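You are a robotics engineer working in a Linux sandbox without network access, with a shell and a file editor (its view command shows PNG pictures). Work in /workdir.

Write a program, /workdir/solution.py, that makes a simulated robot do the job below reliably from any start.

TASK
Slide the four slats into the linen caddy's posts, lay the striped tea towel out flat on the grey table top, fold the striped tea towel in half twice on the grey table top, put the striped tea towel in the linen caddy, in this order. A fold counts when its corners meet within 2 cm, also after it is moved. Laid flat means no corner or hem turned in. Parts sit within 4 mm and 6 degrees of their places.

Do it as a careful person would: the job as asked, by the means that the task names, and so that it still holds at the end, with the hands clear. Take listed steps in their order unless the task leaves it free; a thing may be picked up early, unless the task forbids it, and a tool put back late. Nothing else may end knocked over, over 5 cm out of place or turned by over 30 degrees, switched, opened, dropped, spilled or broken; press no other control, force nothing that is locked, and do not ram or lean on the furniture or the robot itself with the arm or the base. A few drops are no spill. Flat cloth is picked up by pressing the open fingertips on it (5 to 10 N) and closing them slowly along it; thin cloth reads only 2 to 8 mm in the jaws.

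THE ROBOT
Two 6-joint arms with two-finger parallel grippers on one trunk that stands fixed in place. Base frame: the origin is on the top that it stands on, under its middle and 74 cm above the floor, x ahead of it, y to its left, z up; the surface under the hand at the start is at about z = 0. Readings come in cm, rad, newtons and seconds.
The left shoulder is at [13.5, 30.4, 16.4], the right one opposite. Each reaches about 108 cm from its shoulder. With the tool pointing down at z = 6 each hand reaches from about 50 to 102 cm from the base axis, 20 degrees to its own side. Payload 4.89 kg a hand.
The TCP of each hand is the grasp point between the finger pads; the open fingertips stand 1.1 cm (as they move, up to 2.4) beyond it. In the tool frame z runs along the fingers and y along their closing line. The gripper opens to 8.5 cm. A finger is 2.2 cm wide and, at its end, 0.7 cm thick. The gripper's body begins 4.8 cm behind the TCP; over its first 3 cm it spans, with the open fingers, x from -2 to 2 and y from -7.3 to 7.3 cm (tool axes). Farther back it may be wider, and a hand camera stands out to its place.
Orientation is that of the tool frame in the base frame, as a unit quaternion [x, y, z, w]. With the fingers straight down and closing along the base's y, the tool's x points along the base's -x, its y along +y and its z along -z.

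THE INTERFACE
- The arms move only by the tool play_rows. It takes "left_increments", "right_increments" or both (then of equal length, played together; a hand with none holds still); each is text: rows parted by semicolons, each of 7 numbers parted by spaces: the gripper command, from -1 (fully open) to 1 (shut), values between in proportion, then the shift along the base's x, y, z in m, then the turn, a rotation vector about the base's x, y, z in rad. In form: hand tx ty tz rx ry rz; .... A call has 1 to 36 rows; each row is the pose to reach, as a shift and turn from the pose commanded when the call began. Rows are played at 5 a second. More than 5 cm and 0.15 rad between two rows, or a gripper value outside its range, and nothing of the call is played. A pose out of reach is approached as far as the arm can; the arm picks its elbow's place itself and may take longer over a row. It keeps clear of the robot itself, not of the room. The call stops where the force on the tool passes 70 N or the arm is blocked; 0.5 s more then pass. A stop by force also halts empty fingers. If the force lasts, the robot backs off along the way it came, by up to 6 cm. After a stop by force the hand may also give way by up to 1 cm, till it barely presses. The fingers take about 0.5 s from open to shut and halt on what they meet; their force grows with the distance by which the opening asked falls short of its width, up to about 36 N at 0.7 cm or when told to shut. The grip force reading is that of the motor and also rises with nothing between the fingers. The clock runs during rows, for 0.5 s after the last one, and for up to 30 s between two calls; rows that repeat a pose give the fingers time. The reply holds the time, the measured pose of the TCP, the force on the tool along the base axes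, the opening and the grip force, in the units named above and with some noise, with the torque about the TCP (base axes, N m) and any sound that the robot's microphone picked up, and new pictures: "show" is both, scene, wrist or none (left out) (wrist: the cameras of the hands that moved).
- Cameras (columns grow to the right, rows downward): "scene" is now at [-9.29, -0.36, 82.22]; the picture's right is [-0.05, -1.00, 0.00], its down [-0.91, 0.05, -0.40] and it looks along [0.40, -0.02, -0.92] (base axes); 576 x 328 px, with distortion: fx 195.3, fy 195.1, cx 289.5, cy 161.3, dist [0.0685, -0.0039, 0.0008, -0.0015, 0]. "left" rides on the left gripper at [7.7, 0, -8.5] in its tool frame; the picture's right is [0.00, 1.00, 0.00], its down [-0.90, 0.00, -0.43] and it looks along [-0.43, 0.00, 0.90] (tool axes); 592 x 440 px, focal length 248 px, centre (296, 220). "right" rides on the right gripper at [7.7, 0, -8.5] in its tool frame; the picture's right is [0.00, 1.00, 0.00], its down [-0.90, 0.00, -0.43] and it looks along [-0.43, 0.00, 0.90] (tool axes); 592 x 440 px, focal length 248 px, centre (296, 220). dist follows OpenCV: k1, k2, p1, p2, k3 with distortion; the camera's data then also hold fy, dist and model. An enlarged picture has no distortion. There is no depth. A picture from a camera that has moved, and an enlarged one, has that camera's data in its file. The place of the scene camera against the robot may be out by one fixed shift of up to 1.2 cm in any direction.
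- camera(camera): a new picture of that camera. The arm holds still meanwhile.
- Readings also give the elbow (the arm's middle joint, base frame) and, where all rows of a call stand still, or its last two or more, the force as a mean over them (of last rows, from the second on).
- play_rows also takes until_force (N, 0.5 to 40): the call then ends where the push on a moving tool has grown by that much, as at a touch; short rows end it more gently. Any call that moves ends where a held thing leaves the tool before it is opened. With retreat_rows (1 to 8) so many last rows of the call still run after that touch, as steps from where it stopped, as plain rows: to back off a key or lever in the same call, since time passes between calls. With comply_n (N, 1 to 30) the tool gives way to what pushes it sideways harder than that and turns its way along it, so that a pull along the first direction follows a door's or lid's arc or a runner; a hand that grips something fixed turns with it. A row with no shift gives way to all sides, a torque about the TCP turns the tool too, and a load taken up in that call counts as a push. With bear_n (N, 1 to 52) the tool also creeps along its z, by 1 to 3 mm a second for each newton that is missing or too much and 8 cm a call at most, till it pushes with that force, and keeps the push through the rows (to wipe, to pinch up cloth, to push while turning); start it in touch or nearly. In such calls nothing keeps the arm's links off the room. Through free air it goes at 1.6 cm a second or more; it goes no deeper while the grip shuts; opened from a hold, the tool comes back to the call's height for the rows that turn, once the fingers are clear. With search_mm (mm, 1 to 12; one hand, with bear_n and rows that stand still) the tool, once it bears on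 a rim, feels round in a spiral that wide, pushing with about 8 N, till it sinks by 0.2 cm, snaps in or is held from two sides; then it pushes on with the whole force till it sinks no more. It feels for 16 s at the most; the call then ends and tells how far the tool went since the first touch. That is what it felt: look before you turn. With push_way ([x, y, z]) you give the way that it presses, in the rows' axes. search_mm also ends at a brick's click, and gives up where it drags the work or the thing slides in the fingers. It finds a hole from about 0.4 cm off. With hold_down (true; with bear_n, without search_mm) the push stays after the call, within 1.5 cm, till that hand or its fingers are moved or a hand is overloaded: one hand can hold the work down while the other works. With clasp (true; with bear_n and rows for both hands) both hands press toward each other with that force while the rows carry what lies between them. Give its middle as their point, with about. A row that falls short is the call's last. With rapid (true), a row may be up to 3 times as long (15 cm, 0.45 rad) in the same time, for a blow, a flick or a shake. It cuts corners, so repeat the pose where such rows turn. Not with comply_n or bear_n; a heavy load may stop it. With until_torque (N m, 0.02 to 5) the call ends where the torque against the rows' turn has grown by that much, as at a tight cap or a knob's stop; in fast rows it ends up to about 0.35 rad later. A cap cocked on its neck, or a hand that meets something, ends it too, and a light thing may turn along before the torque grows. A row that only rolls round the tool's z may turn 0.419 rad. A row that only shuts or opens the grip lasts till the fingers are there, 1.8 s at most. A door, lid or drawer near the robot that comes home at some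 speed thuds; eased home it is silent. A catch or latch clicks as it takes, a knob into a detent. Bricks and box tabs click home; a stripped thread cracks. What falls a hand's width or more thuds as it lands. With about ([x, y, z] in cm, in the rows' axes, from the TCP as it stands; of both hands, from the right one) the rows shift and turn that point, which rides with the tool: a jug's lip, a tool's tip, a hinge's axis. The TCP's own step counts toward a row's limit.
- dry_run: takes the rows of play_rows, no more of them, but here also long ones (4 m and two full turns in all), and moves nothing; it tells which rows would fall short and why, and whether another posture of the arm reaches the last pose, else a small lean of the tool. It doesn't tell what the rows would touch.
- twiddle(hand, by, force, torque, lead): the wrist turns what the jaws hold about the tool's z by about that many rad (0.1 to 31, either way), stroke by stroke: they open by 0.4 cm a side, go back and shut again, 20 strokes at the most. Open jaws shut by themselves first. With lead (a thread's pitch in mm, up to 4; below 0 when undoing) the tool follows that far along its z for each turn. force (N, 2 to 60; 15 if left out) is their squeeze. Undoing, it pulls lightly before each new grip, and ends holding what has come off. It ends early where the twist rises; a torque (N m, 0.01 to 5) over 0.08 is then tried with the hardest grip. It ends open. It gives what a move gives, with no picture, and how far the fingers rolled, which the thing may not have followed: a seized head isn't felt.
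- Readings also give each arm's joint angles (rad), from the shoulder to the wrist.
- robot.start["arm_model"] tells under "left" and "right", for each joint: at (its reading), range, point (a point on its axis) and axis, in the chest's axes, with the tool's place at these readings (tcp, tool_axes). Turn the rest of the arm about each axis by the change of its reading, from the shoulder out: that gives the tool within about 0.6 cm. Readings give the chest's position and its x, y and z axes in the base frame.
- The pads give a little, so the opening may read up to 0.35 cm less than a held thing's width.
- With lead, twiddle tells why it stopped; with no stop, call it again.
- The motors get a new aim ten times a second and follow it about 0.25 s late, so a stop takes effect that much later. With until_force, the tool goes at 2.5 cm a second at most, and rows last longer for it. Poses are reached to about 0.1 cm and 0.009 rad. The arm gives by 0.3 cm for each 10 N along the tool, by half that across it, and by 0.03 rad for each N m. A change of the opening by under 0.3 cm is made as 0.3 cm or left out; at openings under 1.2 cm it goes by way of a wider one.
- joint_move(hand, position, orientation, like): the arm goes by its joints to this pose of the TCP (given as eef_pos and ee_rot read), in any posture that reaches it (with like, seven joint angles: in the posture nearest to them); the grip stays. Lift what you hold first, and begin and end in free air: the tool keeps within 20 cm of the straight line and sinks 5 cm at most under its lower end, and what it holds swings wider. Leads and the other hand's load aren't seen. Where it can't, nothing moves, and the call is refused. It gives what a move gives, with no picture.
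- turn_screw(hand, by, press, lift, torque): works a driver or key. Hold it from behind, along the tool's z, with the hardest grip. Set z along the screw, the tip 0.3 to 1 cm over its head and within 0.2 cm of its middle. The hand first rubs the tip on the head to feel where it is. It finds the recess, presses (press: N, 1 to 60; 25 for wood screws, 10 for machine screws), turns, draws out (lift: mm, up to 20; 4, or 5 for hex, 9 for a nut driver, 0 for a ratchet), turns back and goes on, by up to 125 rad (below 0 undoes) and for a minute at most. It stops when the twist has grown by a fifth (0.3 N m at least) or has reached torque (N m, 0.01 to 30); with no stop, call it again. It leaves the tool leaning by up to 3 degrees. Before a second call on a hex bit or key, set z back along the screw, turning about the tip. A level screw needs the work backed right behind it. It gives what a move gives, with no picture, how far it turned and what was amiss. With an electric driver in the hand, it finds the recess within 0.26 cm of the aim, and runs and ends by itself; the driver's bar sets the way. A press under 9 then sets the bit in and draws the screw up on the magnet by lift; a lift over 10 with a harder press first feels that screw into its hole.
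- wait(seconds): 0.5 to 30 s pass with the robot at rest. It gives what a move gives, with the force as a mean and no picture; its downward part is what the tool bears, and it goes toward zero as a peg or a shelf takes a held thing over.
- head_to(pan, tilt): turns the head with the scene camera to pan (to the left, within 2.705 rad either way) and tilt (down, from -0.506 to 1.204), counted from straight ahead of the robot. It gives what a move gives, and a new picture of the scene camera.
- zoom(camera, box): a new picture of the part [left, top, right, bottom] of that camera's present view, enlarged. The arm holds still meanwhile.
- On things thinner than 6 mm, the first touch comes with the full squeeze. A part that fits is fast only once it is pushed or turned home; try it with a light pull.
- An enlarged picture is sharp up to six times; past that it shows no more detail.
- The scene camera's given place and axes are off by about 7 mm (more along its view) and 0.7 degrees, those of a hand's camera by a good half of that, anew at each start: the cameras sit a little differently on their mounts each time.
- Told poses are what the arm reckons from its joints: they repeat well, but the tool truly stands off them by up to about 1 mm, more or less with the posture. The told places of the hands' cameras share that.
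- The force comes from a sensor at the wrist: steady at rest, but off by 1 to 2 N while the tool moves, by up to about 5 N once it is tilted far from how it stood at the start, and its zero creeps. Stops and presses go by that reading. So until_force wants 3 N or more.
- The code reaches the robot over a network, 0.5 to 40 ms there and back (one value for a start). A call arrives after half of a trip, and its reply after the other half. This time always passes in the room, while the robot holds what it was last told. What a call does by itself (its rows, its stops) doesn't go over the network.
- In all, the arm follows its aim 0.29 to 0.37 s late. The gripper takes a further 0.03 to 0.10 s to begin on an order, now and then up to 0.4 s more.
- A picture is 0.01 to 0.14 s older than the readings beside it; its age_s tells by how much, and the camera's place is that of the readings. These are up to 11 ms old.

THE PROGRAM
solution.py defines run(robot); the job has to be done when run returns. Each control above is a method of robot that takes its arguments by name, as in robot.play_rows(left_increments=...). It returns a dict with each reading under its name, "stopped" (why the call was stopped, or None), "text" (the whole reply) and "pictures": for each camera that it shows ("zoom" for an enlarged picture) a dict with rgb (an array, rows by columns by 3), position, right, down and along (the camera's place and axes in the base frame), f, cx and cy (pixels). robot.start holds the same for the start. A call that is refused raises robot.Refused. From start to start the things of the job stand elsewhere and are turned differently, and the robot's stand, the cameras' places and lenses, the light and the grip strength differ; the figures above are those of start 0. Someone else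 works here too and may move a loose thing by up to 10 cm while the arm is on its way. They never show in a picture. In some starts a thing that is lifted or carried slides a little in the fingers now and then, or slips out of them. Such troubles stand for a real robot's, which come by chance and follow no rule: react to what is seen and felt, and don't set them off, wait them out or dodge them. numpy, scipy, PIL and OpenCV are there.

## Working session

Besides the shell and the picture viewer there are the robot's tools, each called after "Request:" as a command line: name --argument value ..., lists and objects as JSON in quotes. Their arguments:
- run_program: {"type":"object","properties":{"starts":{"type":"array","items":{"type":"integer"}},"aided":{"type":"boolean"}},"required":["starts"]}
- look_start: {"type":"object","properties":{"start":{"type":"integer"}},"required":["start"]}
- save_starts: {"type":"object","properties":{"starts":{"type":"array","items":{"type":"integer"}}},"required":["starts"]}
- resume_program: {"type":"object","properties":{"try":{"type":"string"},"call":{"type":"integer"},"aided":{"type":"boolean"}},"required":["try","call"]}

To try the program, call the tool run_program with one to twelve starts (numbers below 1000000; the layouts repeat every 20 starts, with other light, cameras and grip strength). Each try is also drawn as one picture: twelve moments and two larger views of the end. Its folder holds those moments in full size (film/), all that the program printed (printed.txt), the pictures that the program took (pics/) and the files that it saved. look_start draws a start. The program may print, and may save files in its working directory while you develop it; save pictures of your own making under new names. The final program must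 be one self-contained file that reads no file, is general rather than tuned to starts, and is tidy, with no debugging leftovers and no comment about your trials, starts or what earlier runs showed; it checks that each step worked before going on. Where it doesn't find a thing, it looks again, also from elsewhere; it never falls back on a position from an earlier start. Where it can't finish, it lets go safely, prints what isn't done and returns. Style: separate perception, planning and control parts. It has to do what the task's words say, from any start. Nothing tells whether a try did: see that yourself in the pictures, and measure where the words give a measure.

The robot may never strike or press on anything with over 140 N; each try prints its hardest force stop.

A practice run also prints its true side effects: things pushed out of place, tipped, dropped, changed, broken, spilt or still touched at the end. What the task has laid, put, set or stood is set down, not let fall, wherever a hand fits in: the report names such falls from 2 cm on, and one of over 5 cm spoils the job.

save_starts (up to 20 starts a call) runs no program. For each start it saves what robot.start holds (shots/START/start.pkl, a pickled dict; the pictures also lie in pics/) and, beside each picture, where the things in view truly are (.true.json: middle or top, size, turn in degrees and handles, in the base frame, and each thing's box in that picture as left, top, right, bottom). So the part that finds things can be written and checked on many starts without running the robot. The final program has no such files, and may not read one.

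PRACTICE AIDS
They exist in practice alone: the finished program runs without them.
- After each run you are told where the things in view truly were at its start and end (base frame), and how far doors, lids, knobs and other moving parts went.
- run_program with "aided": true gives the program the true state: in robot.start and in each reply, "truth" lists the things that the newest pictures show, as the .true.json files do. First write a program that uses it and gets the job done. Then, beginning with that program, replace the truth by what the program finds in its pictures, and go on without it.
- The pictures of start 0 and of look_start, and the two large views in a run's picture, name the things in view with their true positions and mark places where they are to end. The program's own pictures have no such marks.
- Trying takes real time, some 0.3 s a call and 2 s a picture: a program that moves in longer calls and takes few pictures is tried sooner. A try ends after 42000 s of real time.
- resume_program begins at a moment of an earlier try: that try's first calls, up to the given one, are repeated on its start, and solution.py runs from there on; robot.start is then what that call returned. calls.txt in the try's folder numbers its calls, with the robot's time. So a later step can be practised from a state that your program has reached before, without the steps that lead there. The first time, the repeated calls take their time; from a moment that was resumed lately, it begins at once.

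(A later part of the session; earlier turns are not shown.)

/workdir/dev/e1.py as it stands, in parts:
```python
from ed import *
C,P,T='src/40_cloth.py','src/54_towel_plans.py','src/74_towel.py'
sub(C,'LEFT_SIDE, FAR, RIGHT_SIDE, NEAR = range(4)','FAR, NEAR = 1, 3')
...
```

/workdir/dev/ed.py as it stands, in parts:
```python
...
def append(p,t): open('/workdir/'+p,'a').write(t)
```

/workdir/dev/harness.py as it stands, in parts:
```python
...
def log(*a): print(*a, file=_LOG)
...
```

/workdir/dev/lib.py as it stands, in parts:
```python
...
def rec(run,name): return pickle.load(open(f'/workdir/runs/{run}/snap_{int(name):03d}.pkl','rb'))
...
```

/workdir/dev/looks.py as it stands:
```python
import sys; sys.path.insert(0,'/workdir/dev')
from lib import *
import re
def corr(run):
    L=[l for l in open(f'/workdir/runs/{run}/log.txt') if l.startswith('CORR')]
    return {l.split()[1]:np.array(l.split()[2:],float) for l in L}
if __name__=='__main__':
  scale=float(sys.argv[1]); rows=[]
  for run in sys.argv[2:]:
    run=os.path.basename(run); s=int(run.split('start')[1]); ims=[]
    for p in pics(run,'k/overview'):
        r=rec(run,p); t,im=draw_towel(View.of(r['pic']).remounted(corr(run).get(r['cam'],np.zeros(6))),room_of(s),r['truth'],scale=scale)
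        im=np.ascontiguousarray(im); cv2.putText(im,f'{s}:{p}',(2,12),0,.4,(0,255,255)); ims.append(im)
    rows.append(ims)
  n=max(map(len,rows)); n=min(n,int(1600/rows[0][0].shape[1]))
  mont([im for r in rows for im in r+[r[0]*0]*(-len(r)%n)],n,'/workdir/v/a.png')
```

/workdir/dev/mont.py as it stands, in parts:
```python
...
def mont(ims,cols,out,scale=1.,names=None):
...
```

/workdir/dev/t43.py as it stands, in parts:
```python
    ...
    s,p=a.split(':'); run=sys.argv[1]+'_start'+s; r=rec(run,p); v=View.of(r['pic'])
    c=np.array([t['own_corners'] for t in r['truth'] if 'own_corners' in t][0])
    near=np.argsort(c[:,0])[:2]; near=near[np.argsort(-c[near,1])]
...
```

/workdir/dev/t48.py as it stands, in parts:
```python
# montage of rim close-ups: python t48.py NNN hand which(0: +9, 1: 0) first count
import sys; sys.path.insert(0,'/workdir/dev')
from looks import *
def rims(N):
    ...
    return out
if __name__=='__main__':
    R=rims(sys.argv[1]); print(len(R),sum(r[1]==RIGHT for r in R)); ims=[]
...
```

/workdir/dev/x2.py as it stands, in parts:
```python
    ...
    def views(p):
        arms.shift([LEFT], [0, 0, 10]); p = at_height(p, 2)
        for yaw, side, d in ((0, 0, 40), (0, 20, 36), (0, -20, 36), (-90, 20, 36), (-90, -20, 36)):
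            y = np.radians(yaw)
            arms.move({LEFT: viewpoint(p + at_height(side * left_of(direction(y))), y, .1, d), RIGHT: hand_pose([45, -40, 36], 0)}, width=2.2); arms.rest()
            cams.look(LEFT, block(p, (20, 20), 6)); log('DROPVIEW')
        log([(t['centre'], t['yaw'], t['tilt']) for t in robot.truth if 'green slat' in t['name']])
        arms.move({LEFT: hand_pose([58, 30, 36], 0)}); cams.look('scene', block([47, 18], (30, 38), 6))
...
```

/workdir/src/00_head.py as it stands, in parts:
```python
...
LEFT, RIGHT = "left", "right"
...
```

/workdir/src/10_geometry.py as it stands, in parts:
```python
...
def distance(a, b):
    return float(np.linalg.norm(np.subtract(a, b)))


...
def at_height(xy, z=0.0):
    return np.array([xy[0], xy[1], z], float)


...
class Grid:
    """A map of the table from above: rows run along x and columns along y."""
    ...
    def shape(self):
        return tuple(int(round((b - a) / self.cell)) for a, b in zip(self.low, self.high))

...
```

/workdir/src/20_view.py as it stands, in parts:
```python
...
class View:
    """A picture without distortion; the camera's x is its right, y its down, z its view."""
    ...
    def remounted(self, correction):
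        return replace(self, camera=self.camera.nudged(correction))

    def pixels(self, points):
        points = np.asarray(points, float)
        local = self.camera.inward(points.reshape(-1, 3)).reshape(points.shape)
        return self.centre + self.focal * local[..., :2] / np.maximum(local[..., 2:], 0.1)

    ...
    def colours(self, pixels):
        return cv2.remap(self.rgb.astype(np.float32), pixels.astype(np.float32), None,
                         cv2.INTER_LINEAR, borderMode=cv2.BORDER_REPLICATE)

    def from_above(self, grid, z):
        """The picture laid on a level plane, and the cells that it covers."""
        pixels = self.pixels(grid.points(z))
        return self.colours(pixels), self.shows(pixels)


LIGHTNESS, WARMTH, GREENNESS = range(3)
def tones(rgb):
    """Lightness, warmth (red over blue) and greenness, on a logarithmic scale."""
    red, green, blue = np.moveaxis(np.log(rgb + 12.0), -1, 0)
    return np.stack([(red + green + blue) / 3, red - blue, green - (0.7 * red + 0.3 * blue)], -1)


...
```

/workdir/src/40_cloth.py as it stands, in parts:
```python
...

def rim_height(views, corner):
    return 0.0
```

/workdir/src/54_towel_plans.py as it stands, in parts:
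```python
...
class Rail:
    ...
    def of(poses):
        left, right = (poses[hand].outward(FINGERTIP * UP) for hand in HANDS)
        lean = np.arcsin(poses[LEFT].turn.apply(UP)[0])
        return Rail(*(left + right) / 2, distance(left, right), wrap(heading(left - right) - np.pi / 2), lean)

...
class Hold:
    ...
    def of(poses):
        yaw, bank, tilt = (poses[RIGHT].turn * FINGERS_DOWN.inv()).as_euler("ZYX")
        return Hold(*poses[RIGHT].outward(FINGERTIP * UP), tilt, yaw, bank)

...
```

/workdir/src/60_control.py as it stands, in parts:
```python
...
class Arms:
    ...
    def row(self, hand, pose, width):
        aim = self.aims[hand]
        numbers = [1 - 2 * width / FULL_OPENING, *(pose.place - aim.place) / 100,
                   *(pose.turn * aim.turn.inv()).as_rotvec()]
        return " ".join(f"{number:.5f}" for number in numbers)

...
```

View /workdir/v/a.png

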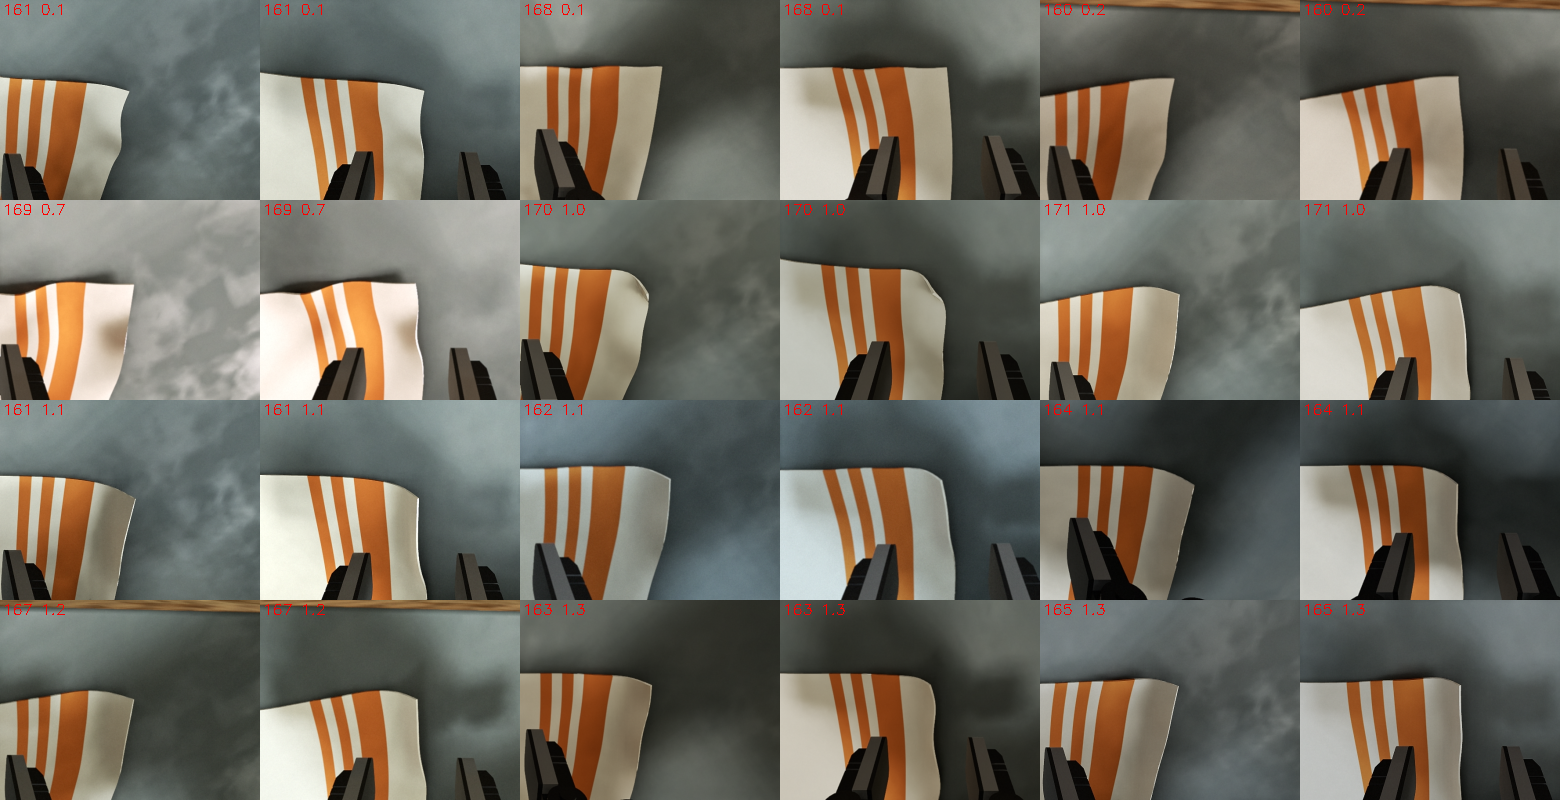

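```bash
cd /workdir; grep -n "def at_height" -A6 src/10_geometry.py; cat > dev/t49.py <<'E'
import sys; sys.path.insert(0,'/workdir/dev')
from t48 import *
def rim2(views,corner,dbg=None):
    depths=np.arange(-3.0,6.0,0.04)
    lines=corner.place+np.arange(0.8,3.0,0.2)[:,None,None]*corner.hem+depths[:,None]*corner.edge
    lines=np.dstack([lines,np.full(lines.shape[:2],0.1)])
    found=[]
    for view in views:
        rgb=ndimage.gaussian_filter1d(view.colours(view.pixels(lines)),1.5,axis=1)
        warmth=tones(rgb)[...,WARMTH]
        stripe=np.argmax(warmth>np.percentile(warmth,97)-0.45,axis=1)
        rise=np.gradient(np.log(rgb[...,0]+12.0),axis=1)
        rim=np.argmax(rise*(depths<depths[stripe,None]-0.4),axis=1)
        found.append([depths[rim],depths[stripe]])
        if dbg is not None:
            im=rgb.astype(np.uint8)[...,::-1].copy()
            for i,(a,b) in enumerate(zip(rim,stripe)): im[i,a]=(0,255,0); im[i,b]=(255,0,0)
            dbg.append(cv2.resize(im,None,fx=1,fy=4,interpolation=cv2.INTER_NEAREST))
    d=np.median(np.subtract(found[1],found[0]),axis=1)
    base=distance(views[0].camera.place,views[1].camera.place)
    return views[0].camera.place[2]*d/(base+d)
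if __name__=='__main__':
    R=rims(sys.argv[1]); R.sort(key=lambda r:r[3]); ims=[]
    for run,hand,c,z,P in R:
        C=corr(run); V=[View.of(rec(run,P[2*k+(hand==RIGHT)])['pic']).remounted(C[hand]) for k in (0,1)]
        dbg=[]; h=rim2(V,c,dbg); im=np.vstack(dbg); cv2.putText(im,f'{z} {h[0]:.1f} {h[0]-h[1]:.1f}',(2,14),0,.4,(0,0,255)); ims.append(im)
        print(run[-3:],hand[0],z,'%.2f %.2f d%.2f'%(h[0],h[1],h[0]-h[1]),end=' | ')
    mont(ims,7,'/workdir/v/a.png')
E
python dev/t49.py 072
```

```text
28:def at_height(xy, z=0.0):
29-    return np.array([xy[0], xy[1], z], float)
30-
31-
32-def wrap(angle, period=2 * np.pi):
33-    return (angle + period / 2) % period - period / 2
34-
160 l 0.1 0.07 -0.07 d0.14 | 161 r 0.1 0.21 0.42 d-0.21 | 163 l 0.1 0.61 0.35 d0.27 | 163 l 0.1 0.54 0.41 d0.13 | 167 l 0.1 0.61 -0.90 d1.52 | 168 l 0.1 -0.29 -0.44 d0.15 | 168 l 0.1 -0.22 -0.29 d0.07 | 168 l 0.1 -0.44 -0.29 d-0.15 | 168 r 0.1 0.07 0.15 d-0.07 | 169 l 0.1 0.21 0.07 d0.14 | 169 l 0.1 0.14 0.55 d-0.41 | 170 l 0.1 0.99 1.05 d-0.06 | 170 l 0.1 1.00 1.30 d-0.30 | 170 l 0.1 0.99 1.05 d-0.06 | 170 l 0.1 1.06 1.36 d-0.30 | 160 r 0.2 0.14 0.14 d0.00 | 161 l 0.2 0.68 0.68 d0.00 | 168 l 0.2 0.21 -0.43 d0.64 | 165 l 0.3 -0.22 -0.22 d0.00 | 166 l 0.3 -0.36 -0.44 d0.07 | 160 l 0.4 0.00 0.00 d0.00 | 160 l 0.4 0.00 0.00 d0.00 | 166 l 0.5 -0.22 -0.36 d0.15 | 167 l 0.6 1.19 0.68 d0.51 | 166 l 0.7 0.00 -0.51 d0.51 | 169 r 0.7 0.56 0.22 d0.35 | 160 l 0.8 0.93 0.81 d0.13 | 162 l 0.8 0.68 0.28 d0.40 | 171 l 0.8 0.94 0.21 d0.73 | 170 l 0.9 1.82 1.00 d0.82 | 169 l 1.0 0.54 0.21 d0.34 | 170 l 1.0 1.59 1.24 d0.35 | 170 l 1.0 1.69 1.29 d0.40 | 170 r 1.0 0.43 0.36 d0.07 | 171 l 1.0 1.05 0.28 d0.77 | 171 l 1.0 1.12 0.21 d0.91 | 171 r 1.0 0.87 0.07 d0.80 | 161 r 1.1 1.08 0.14 d0.93 | 162 l 1.1 1.00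 0.21 d0.79 | 162 l 1.1 1.24 0.21 d1.03 | 162 r 1.1 0.97 0.14 d0.84 | 164 l 1.1 1.18 0.28 d0.90 | 164 r 1.1 1.06 0.21 d0.85 | 165 l 1.1 0.48 -0.36 d0.84 | 165 l 1.1 0.55 -0.36 d0.91 | 165 l 1.1 0.61 -0.29 d0.90 | 169 l 1.1 1.25 0.14 d1.11 | 160 l 1.2 1.06 0.00 d1.06 | 161 l 1.2 1.31 0.87 d0.43 | 162 l 1.2 1.30 0.14 d1.16 | 163 l 1.2 1.42 0.41 d1.01 | 163 l 1.2 1.42 0.48 d0.94 | 163 l 1.2 1.34 0.34 d1.00 | 165 l 1.2 0.61 -0.29 d0.90 | 167 r 1.2 1.16 0.15 d1.01 | 169 l 1.2 1.18 0.07 d1.11 | 169 l 1.2 1.06 0.07 d0.99 | 171 l 1.2 1.19 0.21 d0.97 | 171 l 1.2 1.24 0.21 d1.03 | 160 l 1.3 1.00 -0.07 d1.07 | 161 l 1.3 1.66 0.62 d1.04 | 161 l 1.3 1.71 0.68 d1.03 | 162 l 1.3 1.30 0.14 d1.16 | 163 r 1.3 1.13 0.22 d0.90 | 165 l 1.3 0.80 -0.29 d1.09 | 165 l 1.3 0.80 -0.29 d1.09 | 165 r 1.3 1.22 0.22 d1.01 | 166 r 1.3 1.19 0.13 d1.05 | 160 l 1.4 1.06 -0.14 d1.20 | 162 l 1.4 1.37 0.14 d1.23 | 163 l 1.4 0.68 0.28 d0.40 | 165 l 1.4 0.87 -0.29 d1.15 | 166 l 1.4 -0.14 -0.66 d0.52 | 167 l 1.4 1.65 0.55 d1.10 | 167 l 1.4 1.65 0.61 d1.03 | 167 l 1.4 1.60 0.48 d1.12 | 168 l 1.4 0.75 -0.44 d1.19 | 169 r 1.4 1.33 0.14 d1.18 | 171 l 1.4 1.37 0.21 d1.16 | 163 l 1.5 0.81 0.68 d0.13 | 166 l 1.5 0.41 -0.66 d1.08 | 166 l 1.5 0.41 -0.51 d0.92 | 166 l 1.6 0.61 -0.59 d1.20 | 163 l 1.7 1.36 0.61 d0.75 | 167 l 1.7 1.99 0.55 d1.44 | 168 l 1.8 1.19 -0.37 d1.55 | 
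```

View /workdir/v/a.png

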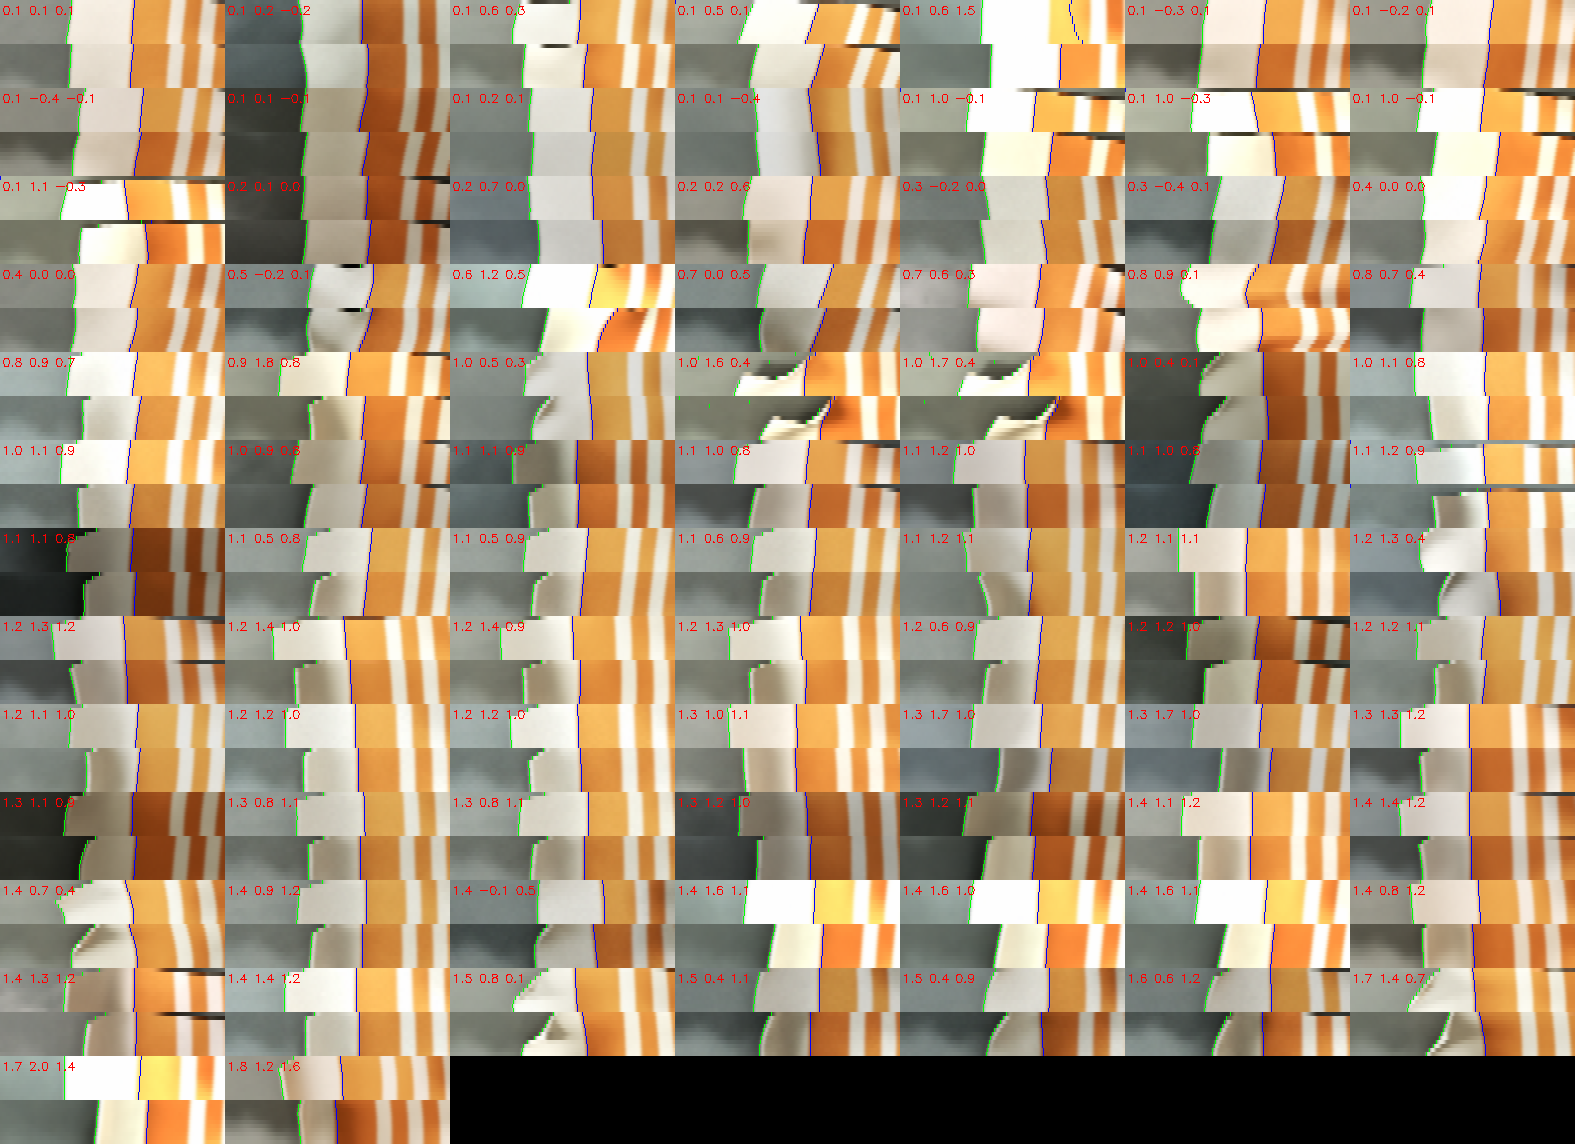

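```bash
cd /workdir; cp -r src old/src_v10; python - <<'E'
import sys; sys.path.insert(0,'dev')
s=open('src/40_cloth.py').read()
i=s.index('def rim_height')
s=s[:i]+'''def rim_height(views, corner):
    """How far the hem's rim stands above the wide stripe near this corner, from their parallax in two views."""
    depths = np.arange(-3.0, 6.0, 0.04)
    lines = (at_height(corner.place) + np.arange(0.8, 3.0, 0.2)[:, None, None] * at_height(corner.hem)
             + depths[:, None] * at_height(corner.edge))
    widths = []
    for view in views:
        rgb = ndimage.gaussian_filter1d(view.colours(view.pixels(lines)), 1.5, axis=1)
        warmth = tones(rgb)[..., WARMTH]
        stripe = depths[np.argmax(warmth > np.percentile(warmth, [15, 90]) @ [0.55, 0.45], axis=1)]
        rise = np.gradient(np.log(rgb[..., 0] + 12.0), axis=1) * (depths < stripe[:, None] - 0.4)
        widths.append(stripe - depths[np.argmax(rise, axis=1)])
    parallax = np.median(widths[0] - widths[1])
    first, second = (view.camera.place for view in views)
    return first[2] * parallax / (distance(first, second) + abs(parallax))
'''
open('src/40_cloth.py','w').write(s)
E
cat > dev/t49.py <<'E'
import sys; sys.path.insert(0,'/workdir/dev')
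from t48 import *
R=rims(sys.argv[1]); R.sort(key=lambda r:r[3])
for run,hand,c,z,P in R:
    C=corr(run); V=[View.of(rec(run,P[2*k+(hand==RIGHT)])['pic']).remounted(C[hand]) for k in (0,1)]
    print(run[-3:],hand[0],z,'%.2f'%rim_height(V,c),end=' | ')
E
python dev/t49.py 072
cat > dev/t50.py <<'E'
# arch trials montage: python t50.py NNN start...
import sys; sys.path.insert(0,'/workdir/dev')
from looks import *
ims=[]
for s in sys.argv[2:]:
    run=f'{sys.argv[1]}_start{s}'; T=None; row=[]
    for l in open(f'/workdir/runs/{run}/log.txt'):
        if l.startswith('TRIAL'): T=l.split()
        elif T and ' PIC scene' in l:
            r=rec(run,int(l.split()[0][1:])); v=View.of(r['pic']); x,y=float(T[7]),float(T[8])
            g=Grid((x-14,y-24),(x+11,y+8),0.15); im=v.from_above(g,0.5)[0].astype(np.uint8)[::-1,::-1,::-1].copy()
            c=[t['own_corners'] for t in r['truth'] if 'own_corners' in t][0]
            cv2.putText(im,f'{s} a{T[2]} b{T[6]} e{T[4]} i{T[5]}',(2,12),0,.42,(0,0,255)); row.append(im); T=None
    ims+=row[:7]+[row[0]*0]*(7-len(row[:7])) if row else []
mont(ims,7,'/workdir/v/a.png')
E
echo; grep -c TRIAL runs/072_*/log.txt; python dev/t50.py 072 160 161 162 163 164 165 166 167
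```

```text
160 l 0.1 0.07 | 161 r 0.1 -0.21 | 163 l 0.1 0.21 | 163 l 0.1 0.14 | 167 l 0.1 0.00 | 168 l 0.1 0.14 | 168 l 0.1 0.07 | 168 l 0.1 -0.07 | 168 r 0.1 -0.07 | 169 l 0.1 0.07 | 169 l 0.1 -0.48 | 170 l 0.1 -0.07 | 170 l 0.1 -0.35 | 170 l 0.1 -0.07 | 170 l 0.1 -0.35 | 160 r 0.2 0.00 | 161 l 0.2 0.00 | 168 l 0.2 0.54 | 165 l 0.3 0.00 | 166 l 0.3 0.07 | 160 l 0.4 -0.07 | 160 l 0.4 -0.07 | 166 l 0.5 0.07 | 167 l 0.6 0.55 | 166 l 0.7 0.55 | 169 r 0.7 0.29 | 160 l 0.8 0.07 | 162 l 0.8 0.41 | 171 l 0.8 0.75 | 170 l 0.9 0.93 | 169 l 1.0 0.34 | 170 l 1.0 0.41 | 170 l 1.0 0.54 | 170 r 1.0 0.14 | 171 l 1.0 0.86 | 171 l 1.0 0.87 | 171 r 1.0 0.80 | 161 r 1.1 0.95 | 162 l 1.1 0.81 | 162 l 1.1 1.05 | 162 r 1.1 0.85 | 164 l 1.1 0.94 | 164 r 1.1 0.87 | 165 l 1.1 0.80 | 165 l 1.1 0.81 | 165 l 1.1 0.87 | 169 l 1.1 1.06 | 160 l 1.2 1.06 | 161 l 1.2 0.55 | 162 l 1.2 1.12 | 163 l 1.2 1.06 | 163 l 1.2 1.06 | 163 l 1.2 1.05 | 165 l 1.2 0.86 | 167 r 1.2 0.97 | 169 l 1.2 1.06 | 169 l 1.2 1.00 | 171 l 1.2 1.06 | 171 l 1.2 1.06 | 160 l 1.3 1.06 | 161 l 1.3 1.12 | 161 l 1.3 1.18 | 162 l 1.3 1.18 | 163 r 1.3 0.93 | 165 l 1.3 1.05 | 165 l 1.3 1.06 | 165 r 1.3 1.03 | 166 r 1.3 1.07 | 160 l 1.4 1.18 | 162 l 1.4 1.19 | 163 l 1.4 0.41 | 165 l 1.4 1.11 | 166 l 1.4 0.41 | 167 l 1.4 1.18 | 167 l 1.4 1.12 | 167 l 1.4 1.18 | 168 l 1.4 1.13 | 169 r 1.4 1.20 | 171 l 1.4 1.19 | 163 l 1.5 0.21 | 166 l 1.5 1.06 | 166 l 1.5 0.87 | 166 l 1.6 1.12 | 163 l 1.7 0.81 | 167 l 1.7 1.54 | 168 l 1.8 1.49 | 
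runs/072_start160/log.txt:0
runs/072_start161/log.txt:7
runs/072_start162/log.txt:8
runs/072_start163/log.txt:8
runs/072_start164/log.txt:9
runs/072_start165/log.txt:9
runs/072_start166/log.txt:8
runs/072_start167/log.txt:5
runs/072_start168/log.txt:0
runs/072_start169/log.txt:5
runs/072_start170/log.txt:4
runs/072_start171/log.txt:10
```

View /workdir/v/a.png

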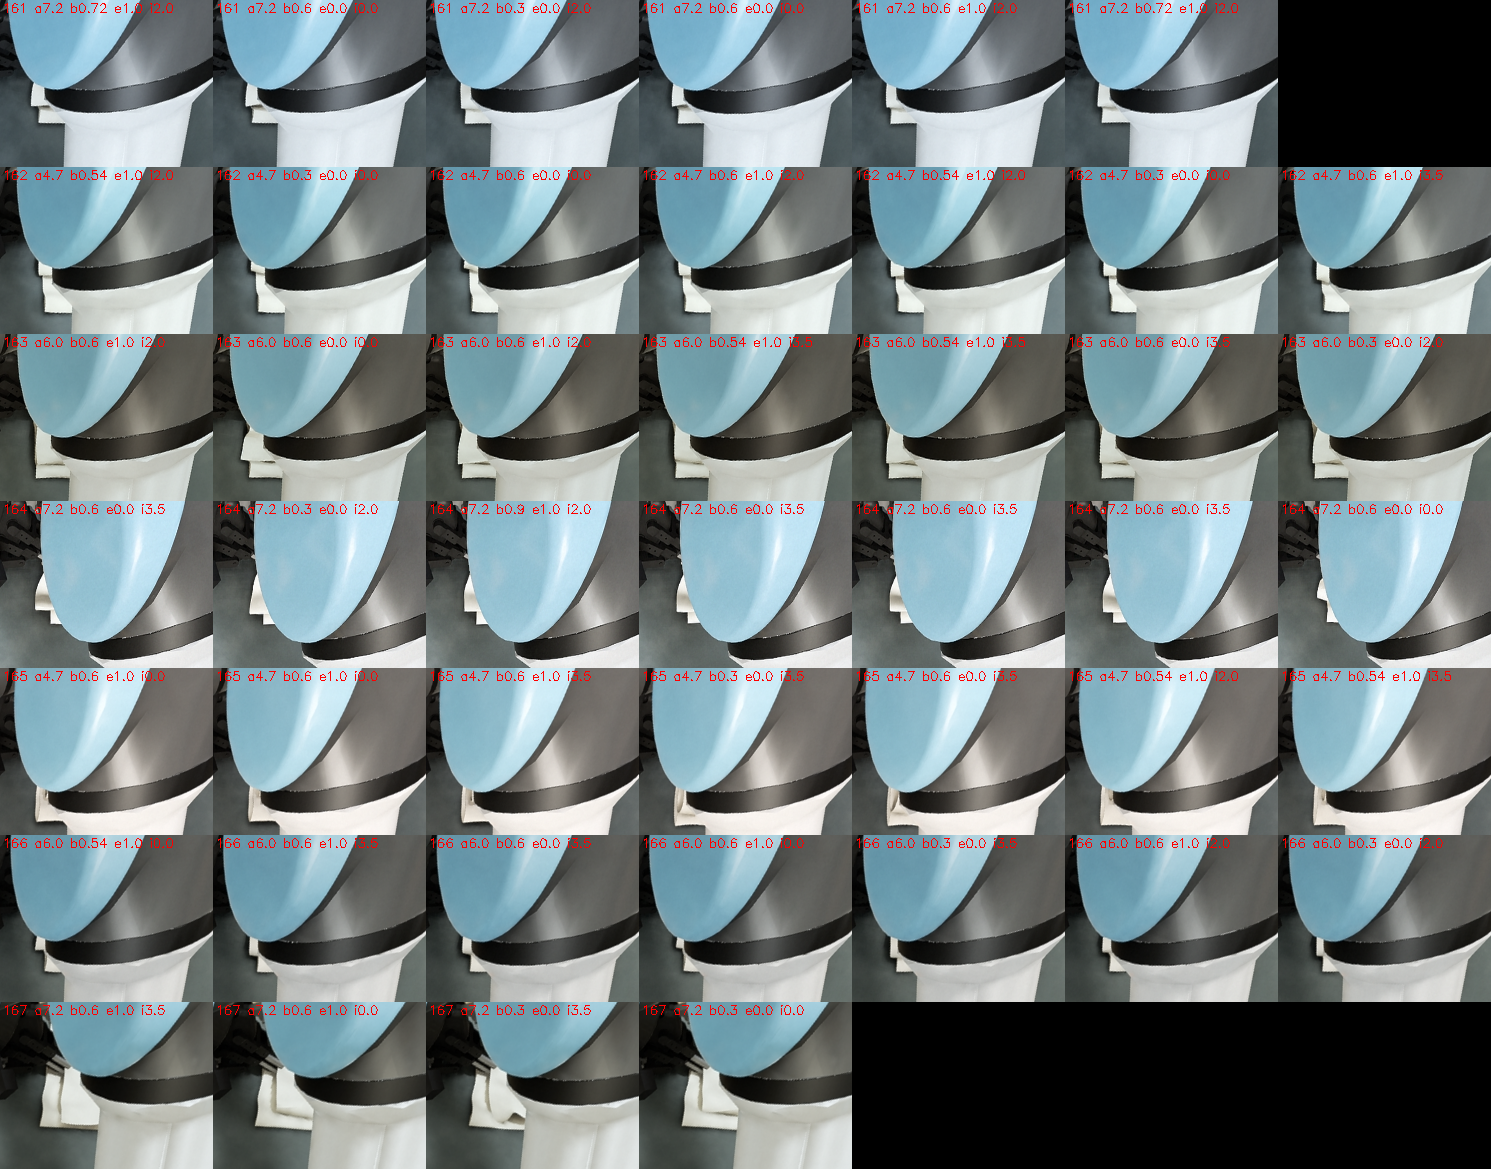

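```bash
cd /workdir; cat > dev/t50.py <<'E'
# arch trials montage: python t50.py NNN start...
import sys; sys.path.insert(0,'/workdir/dev')
from looks import *
ims=[]
for s in sys.argv[2:]:
    run=f'{sys.argv[1]}_start{s}'; T=None; row=[]
    for l in open(f'/workdir/runs/{run}/log.txt'):
        if l.startswith('TRIAL'): T=l.split()
        elif T and ' PIC scene' in l:
            r=rec(run,int(l.split()[0][1:])); v=View.of(r['pic']); x,y=float(T[7]),float(T[8])
            g=Grid((x+float(T[2])-19,y-6),(x+float(T[2])-3,y+6),0.08); im=v.from_above(g,0.5)[0].astype(np.uint8)[::-1,::-1,::-1].copy()
            c=np.array([t['own_corners'] for t in r['truth'] if 'own_corners' in t][0])-[x+float(T[2]),y,0]
            c=c[np.argsort(c[:,2])]
            print(s,'a',T[2],'b',T[6],'e',T[4],'i',T[5],c.round(1).tolist())
            cv2.putText(im,f'{s} a{T[2]} b{T[6]}',(2,12),0,.42,(0,0,255));cv2.putText(im,f'e{T[4]} i{T[5]}',(2,26),0,.42,(0,0,255)); row.append(im); T=None
    ims+=row[:9]+[row[0]*0]*(9-len(row[:9])) if row else []
mont(ims,9,'/workdir/v/a.png')
E
python dev/t50.py 072 162 165 171 163 169 161
```

```text
162 a 4.7 b 0.54 e 1.0 i 2.0 [[-0.9, 2.1, 0.1], [-0.6, 1.6, 0.9], [-0.9, 1.1, 2.6], [-1.7, 0.9, 3.8]]
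162 a 4.7 b 0.3 e 0.0 i 0.0 [[-0.9, 2.1, 0.1], [-0.6, 1.6, 0.9], [-1.0, 0.9, 2.9], [-1.2, 1.1, 3.6]]
162 a 4.7 b 0.6 e 0.0 i 0.0 [[-0.9, 2.0, 0.1], [-0.6, 1.5, 0.8], [-0.7, 1.3, 2.0], [-1.7, 0.9, 3.7]]
162 a 4.7 b 0.6 e 1.0 i 2.0 [[-0.9, 2.0, 0.1], [-0.6, 1.5, 0.8], [-0.9, 0.8, 2.6], [-1.7, 0.9, 3.7]]
162 a 4.7 b 0.54 e 1.0 i 2.0 [[-0.9, 2.0, 0.1], [-0.6, 1.5, 0.8], [-1.0, 0.7, 2.8], [-1.9, 0.7, 3.8]]
162 a 4.7 b 0.3 e 0.0 i 0.0 [[-0.9, 2.0, 0.1], [-0.6, 1.5, 0.8], [-1.0, 0.7, 2.8], [-1.4, 1.0, 3.6]]
162 a 4.7 b 0.6 e 1.0 i 3.5 [[-0.7, 2.0, 0.1], [-0.4, 1.6, 0.8], [-1.1, 0.5, 2.7], [-2.3, 0.7, 3.8]]
165 a 4.7 b 0.6 e 1.0 i 0.0 [[-0.0, 1.2, 0.1], [-0.0, 1.1, 0.3], [-0.7, 2.3, 1.0], [-0.0, 2.6, 1.2]]
165 a 4.7 b 0.6 e 1.0 i 0.0 [[-0.0, 1.2, 0.1], [-0.0, 1.1, 0.3], [-0.7, 2.3, 1.0], [0.1, 2.5, 1.3]]
165 a 4.7 b 0.6 e 1.0 i 3.5 [[-0.2, 1.3, 0.1], [-4.9, 1.8, 0.3], [-0.2, 1.1, 0.3], [-0.6, 2.8, 0.5]]
165 a 4.7 b 0.3 e 0.0 i 3.5 [[-0.1, 1.2, 0.1], [-0.1, 1.1, 0.3], [-4.9, 1.2, 0.4], [0.2, 2.5, 1.4]]
165 a 4.7 b 0.6 e 0.0 i 3.5 [[-0.1, 1.2, 0.1], [-3.6, 1.6, 0.3], [-0.1, 1.1, 0.3], [0.2, 2.5, 1.4]]
165 a 4.7 b 0.54 e 1.0 i 2.0 [[-0.1, 1.2, 0.1], [-0.1, 1.1, 0.3], [-5.0, 1.1, 0.4], [-0.0, 2.4, 1.1]]
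165 a 4.7 b 0.54 e 1.0 i 3.5 [[-0.0, 1.2, 0.1], [-0.1, 1.1, 0.3], [-5.2, 1.8, 0.5], [-1.6, 2.0, 1.2]]
165 a 4.7 b 0.6 e 0.0 i 3.5 [[-0.0, 1.2, 0.1], [-0.1, 1.0, 0.3], [-5.1, 1.5, 0.6], [-0.0, 2.2, 1.4]]
171 a 4.7 b 0.3 e 0.0 i 0.0 [[0.4, 2.0, 0.1], [0.5, 1.8, 0.2], [-0.8, 1.1, 2.0], [-0.7, 0.5, 2.6]]
171 a 4.7 b 0.54 e 1.0 i 3.5 [[0.4, 2.0, 0.1], [0.5, 1.8, 0.2], [-0.8, 0.6, 2.2], [-0.9, 0.3, 2.9]]
171 a 4.7 b 0.6 e 1.0 i 3.5 [[0.4, 2.0, 0.1], [0.5, 1.8, 0.2], [-0.8, 0.6, 2.0], [-0.8, 0.3, 2.7]]
171 a 4.7 b 0.6 e 1.0 i 2.0 [[0.4, 2.0, 0.1], [0.5, 1.9, 0.2], [-0.9, 0.5, 2.0], [-0.7, 0.1, 2.5]]
171 a 4.7 b 0.3 e 0.0 i 3.5 [[0.4, 2.0, 0.1], [0.5, 1.8, 0.2], [-0.9, 0.5, 2.0], [-0.8, 0.2, 2.8]]
171 a 4.7 b 0.54 e 1.0 i 3.5 [[0.4, 2.0, 0.1], [0.5, 1.8, 0.2], [-0.9, 0.3, 1.9], [-0.8, 0.0, 2.6]]
171 a 4.7 b 0.6 e 0.0 i 0.0 [[0.4, 2.0, 0.1], [0.5, 1.8, 0.2], [-0.9, 0.3, 2.3], [-1.0, 0.2, 3.0]]
171 a 4.7 b 0.3 e 0.0 i 0.0 [[0.4, 2.0, 0.1], [0.5, 1.8, 0.2], [-0.8, 0.3, 2.2], [-1.2, -0.1, 3.2]]
171 a 4.7 b 0.54 e 1.0 i 0.0 [[0.4, 2.0, 0.1], [0.5, 1.8, 0.2], [-0.8, 0.3, 2.4], [-1.6, -0.5, 3.4]]
163 a 6.0 b 0.6 e 1.0 i 2.0 [[-0.4, 2.1, 0.1], [-0.8, 1.5, 0.3], [-2.2, 0.1, 1.3], [-1.1, 1.8, 2.3]]
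163 a 6.0 b 0.6 e 0.0 i 0.0 [[-0.4, 2.1, 0.1], [-0.9, 1.5, 0.3], [-0.9, 0.9, 2.4], [-1.2, 1.5, 2.9]]
163 a 6.0 b 0.6 e 1.0 i 2.0 [[-0.4, 2.0, 0.3], [-0.9, 1.4, 0.4], [-3.2, 1.1, 1.5], [-1.1, 1.7, 2.0]]
163 a 6.0 b 0.54 e 1.0 i 3.5 [[-0.4, 2.0, 0.3], [-5.0, 1.3, 0.3], [-0.9, 1.4, 0.4], [-1.1, 1.8, 1.7]]
163 a 6.0 b 0.54 e 1.0 i 3.5 [[-0.4, 2.0, 0.2], [-0.9, 1.4, 0.4], [-3.1, 1.0, 1.4], [-1.2, 1.9, 1.5]]
163 a 6.0 b 0.6 e 0.0 i 3.5 [[-0.4, 2.0, 0.2], [-0.8, 1.4, 0.4], [-3.1, 1.0, 1.4], [-1.1, 1.8, 2.0]]
163 a 6.0 b 0.3 e 0.0 i 2.0 [[-0.4, 2.0, 0.3], [-0.9, 1.3, 0.4], [-3.3, 1.1, 1.6], [-1.1, 1.8, 2.1]]
169 a 6.0 b 0.6 e 1.0 i 3.5 [[-0.0, 1.1, 0.1], [-4.5, 2.4, 0.3], [-5.2, 0.9, 0.3], [-0.2, 1.7, 0.7]]
169 a 6.0 b 0.6 e 0.0 i 3.5 [[0.1, 1.0, 0.1], [-4.8, 0.2, 0.4], [-0.2, 1.6, 0.6], [-1.4, 2.2, 1.1]]
169 a 6.0 b 0.72 e 1.0 i 0.0 [[0.1, 0.9, 0.1], [-3.5, -0.7, 0.4], [-0.2, 1.5, 0.4], [-0.9, 2.3, 1.5]]
169 a 6.0 b 0.72 e 1.0 i 3.5 [[0.3, 0.7, 0.1], [-4.9, 1.5, 0.4], [-4.7, -0.0, 0.4], [-0.0, 1.3, 0.7]]
161 a 7.2 b 0.72 e 1.0 i 2.0 [[0.4, 1.8, 0.1], [-4.2, 2.1, 0.2], [-0.4, 1.2, 0.3], [-2.0, 1.5, 1.0]]
161 a 7.2 b 0.6 e 0.0 i 0.0 [[0.4, 1.8, 0.1], [-0.3, 1.2, 0.3], [-2.6, 1.9, 0.4], [-1.5, 1.6, 1.5]]
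161 a 7.2 b 0.3 e 0.0 i 2.0 [[0.4, 1.8, 0.1], [-0.3, 1.2, 0.3], [-3.1, 1.9, 0.4], [-1.8, 1.6, 1.1]]
161 a 7.2 b 0.6 e 0.0 i 0.0 [[0.4, 1.8, 0.1], [-0.3, 1.2, 0.3], [-2.6, 1.8, 0.4], [-1.5, 1.7, 1.3]]
161 a 7.2 b 0.6 e 1.0 i 2.0 [[0.4, 1.9, 0.1], [-0.3, 1.3, 0.4], [-3.0, 2.8, 1.0], [-8.5, -1.2, 4.3]]
161 a 7.2 b 0.72 e 1.0 i 2.0 [[0.6, 2.1, 0.1], [-0.2, 1.4, 0.5], [-2.7, 2.7, 1.1], [-8.2, -1.3, 4.7]]
```

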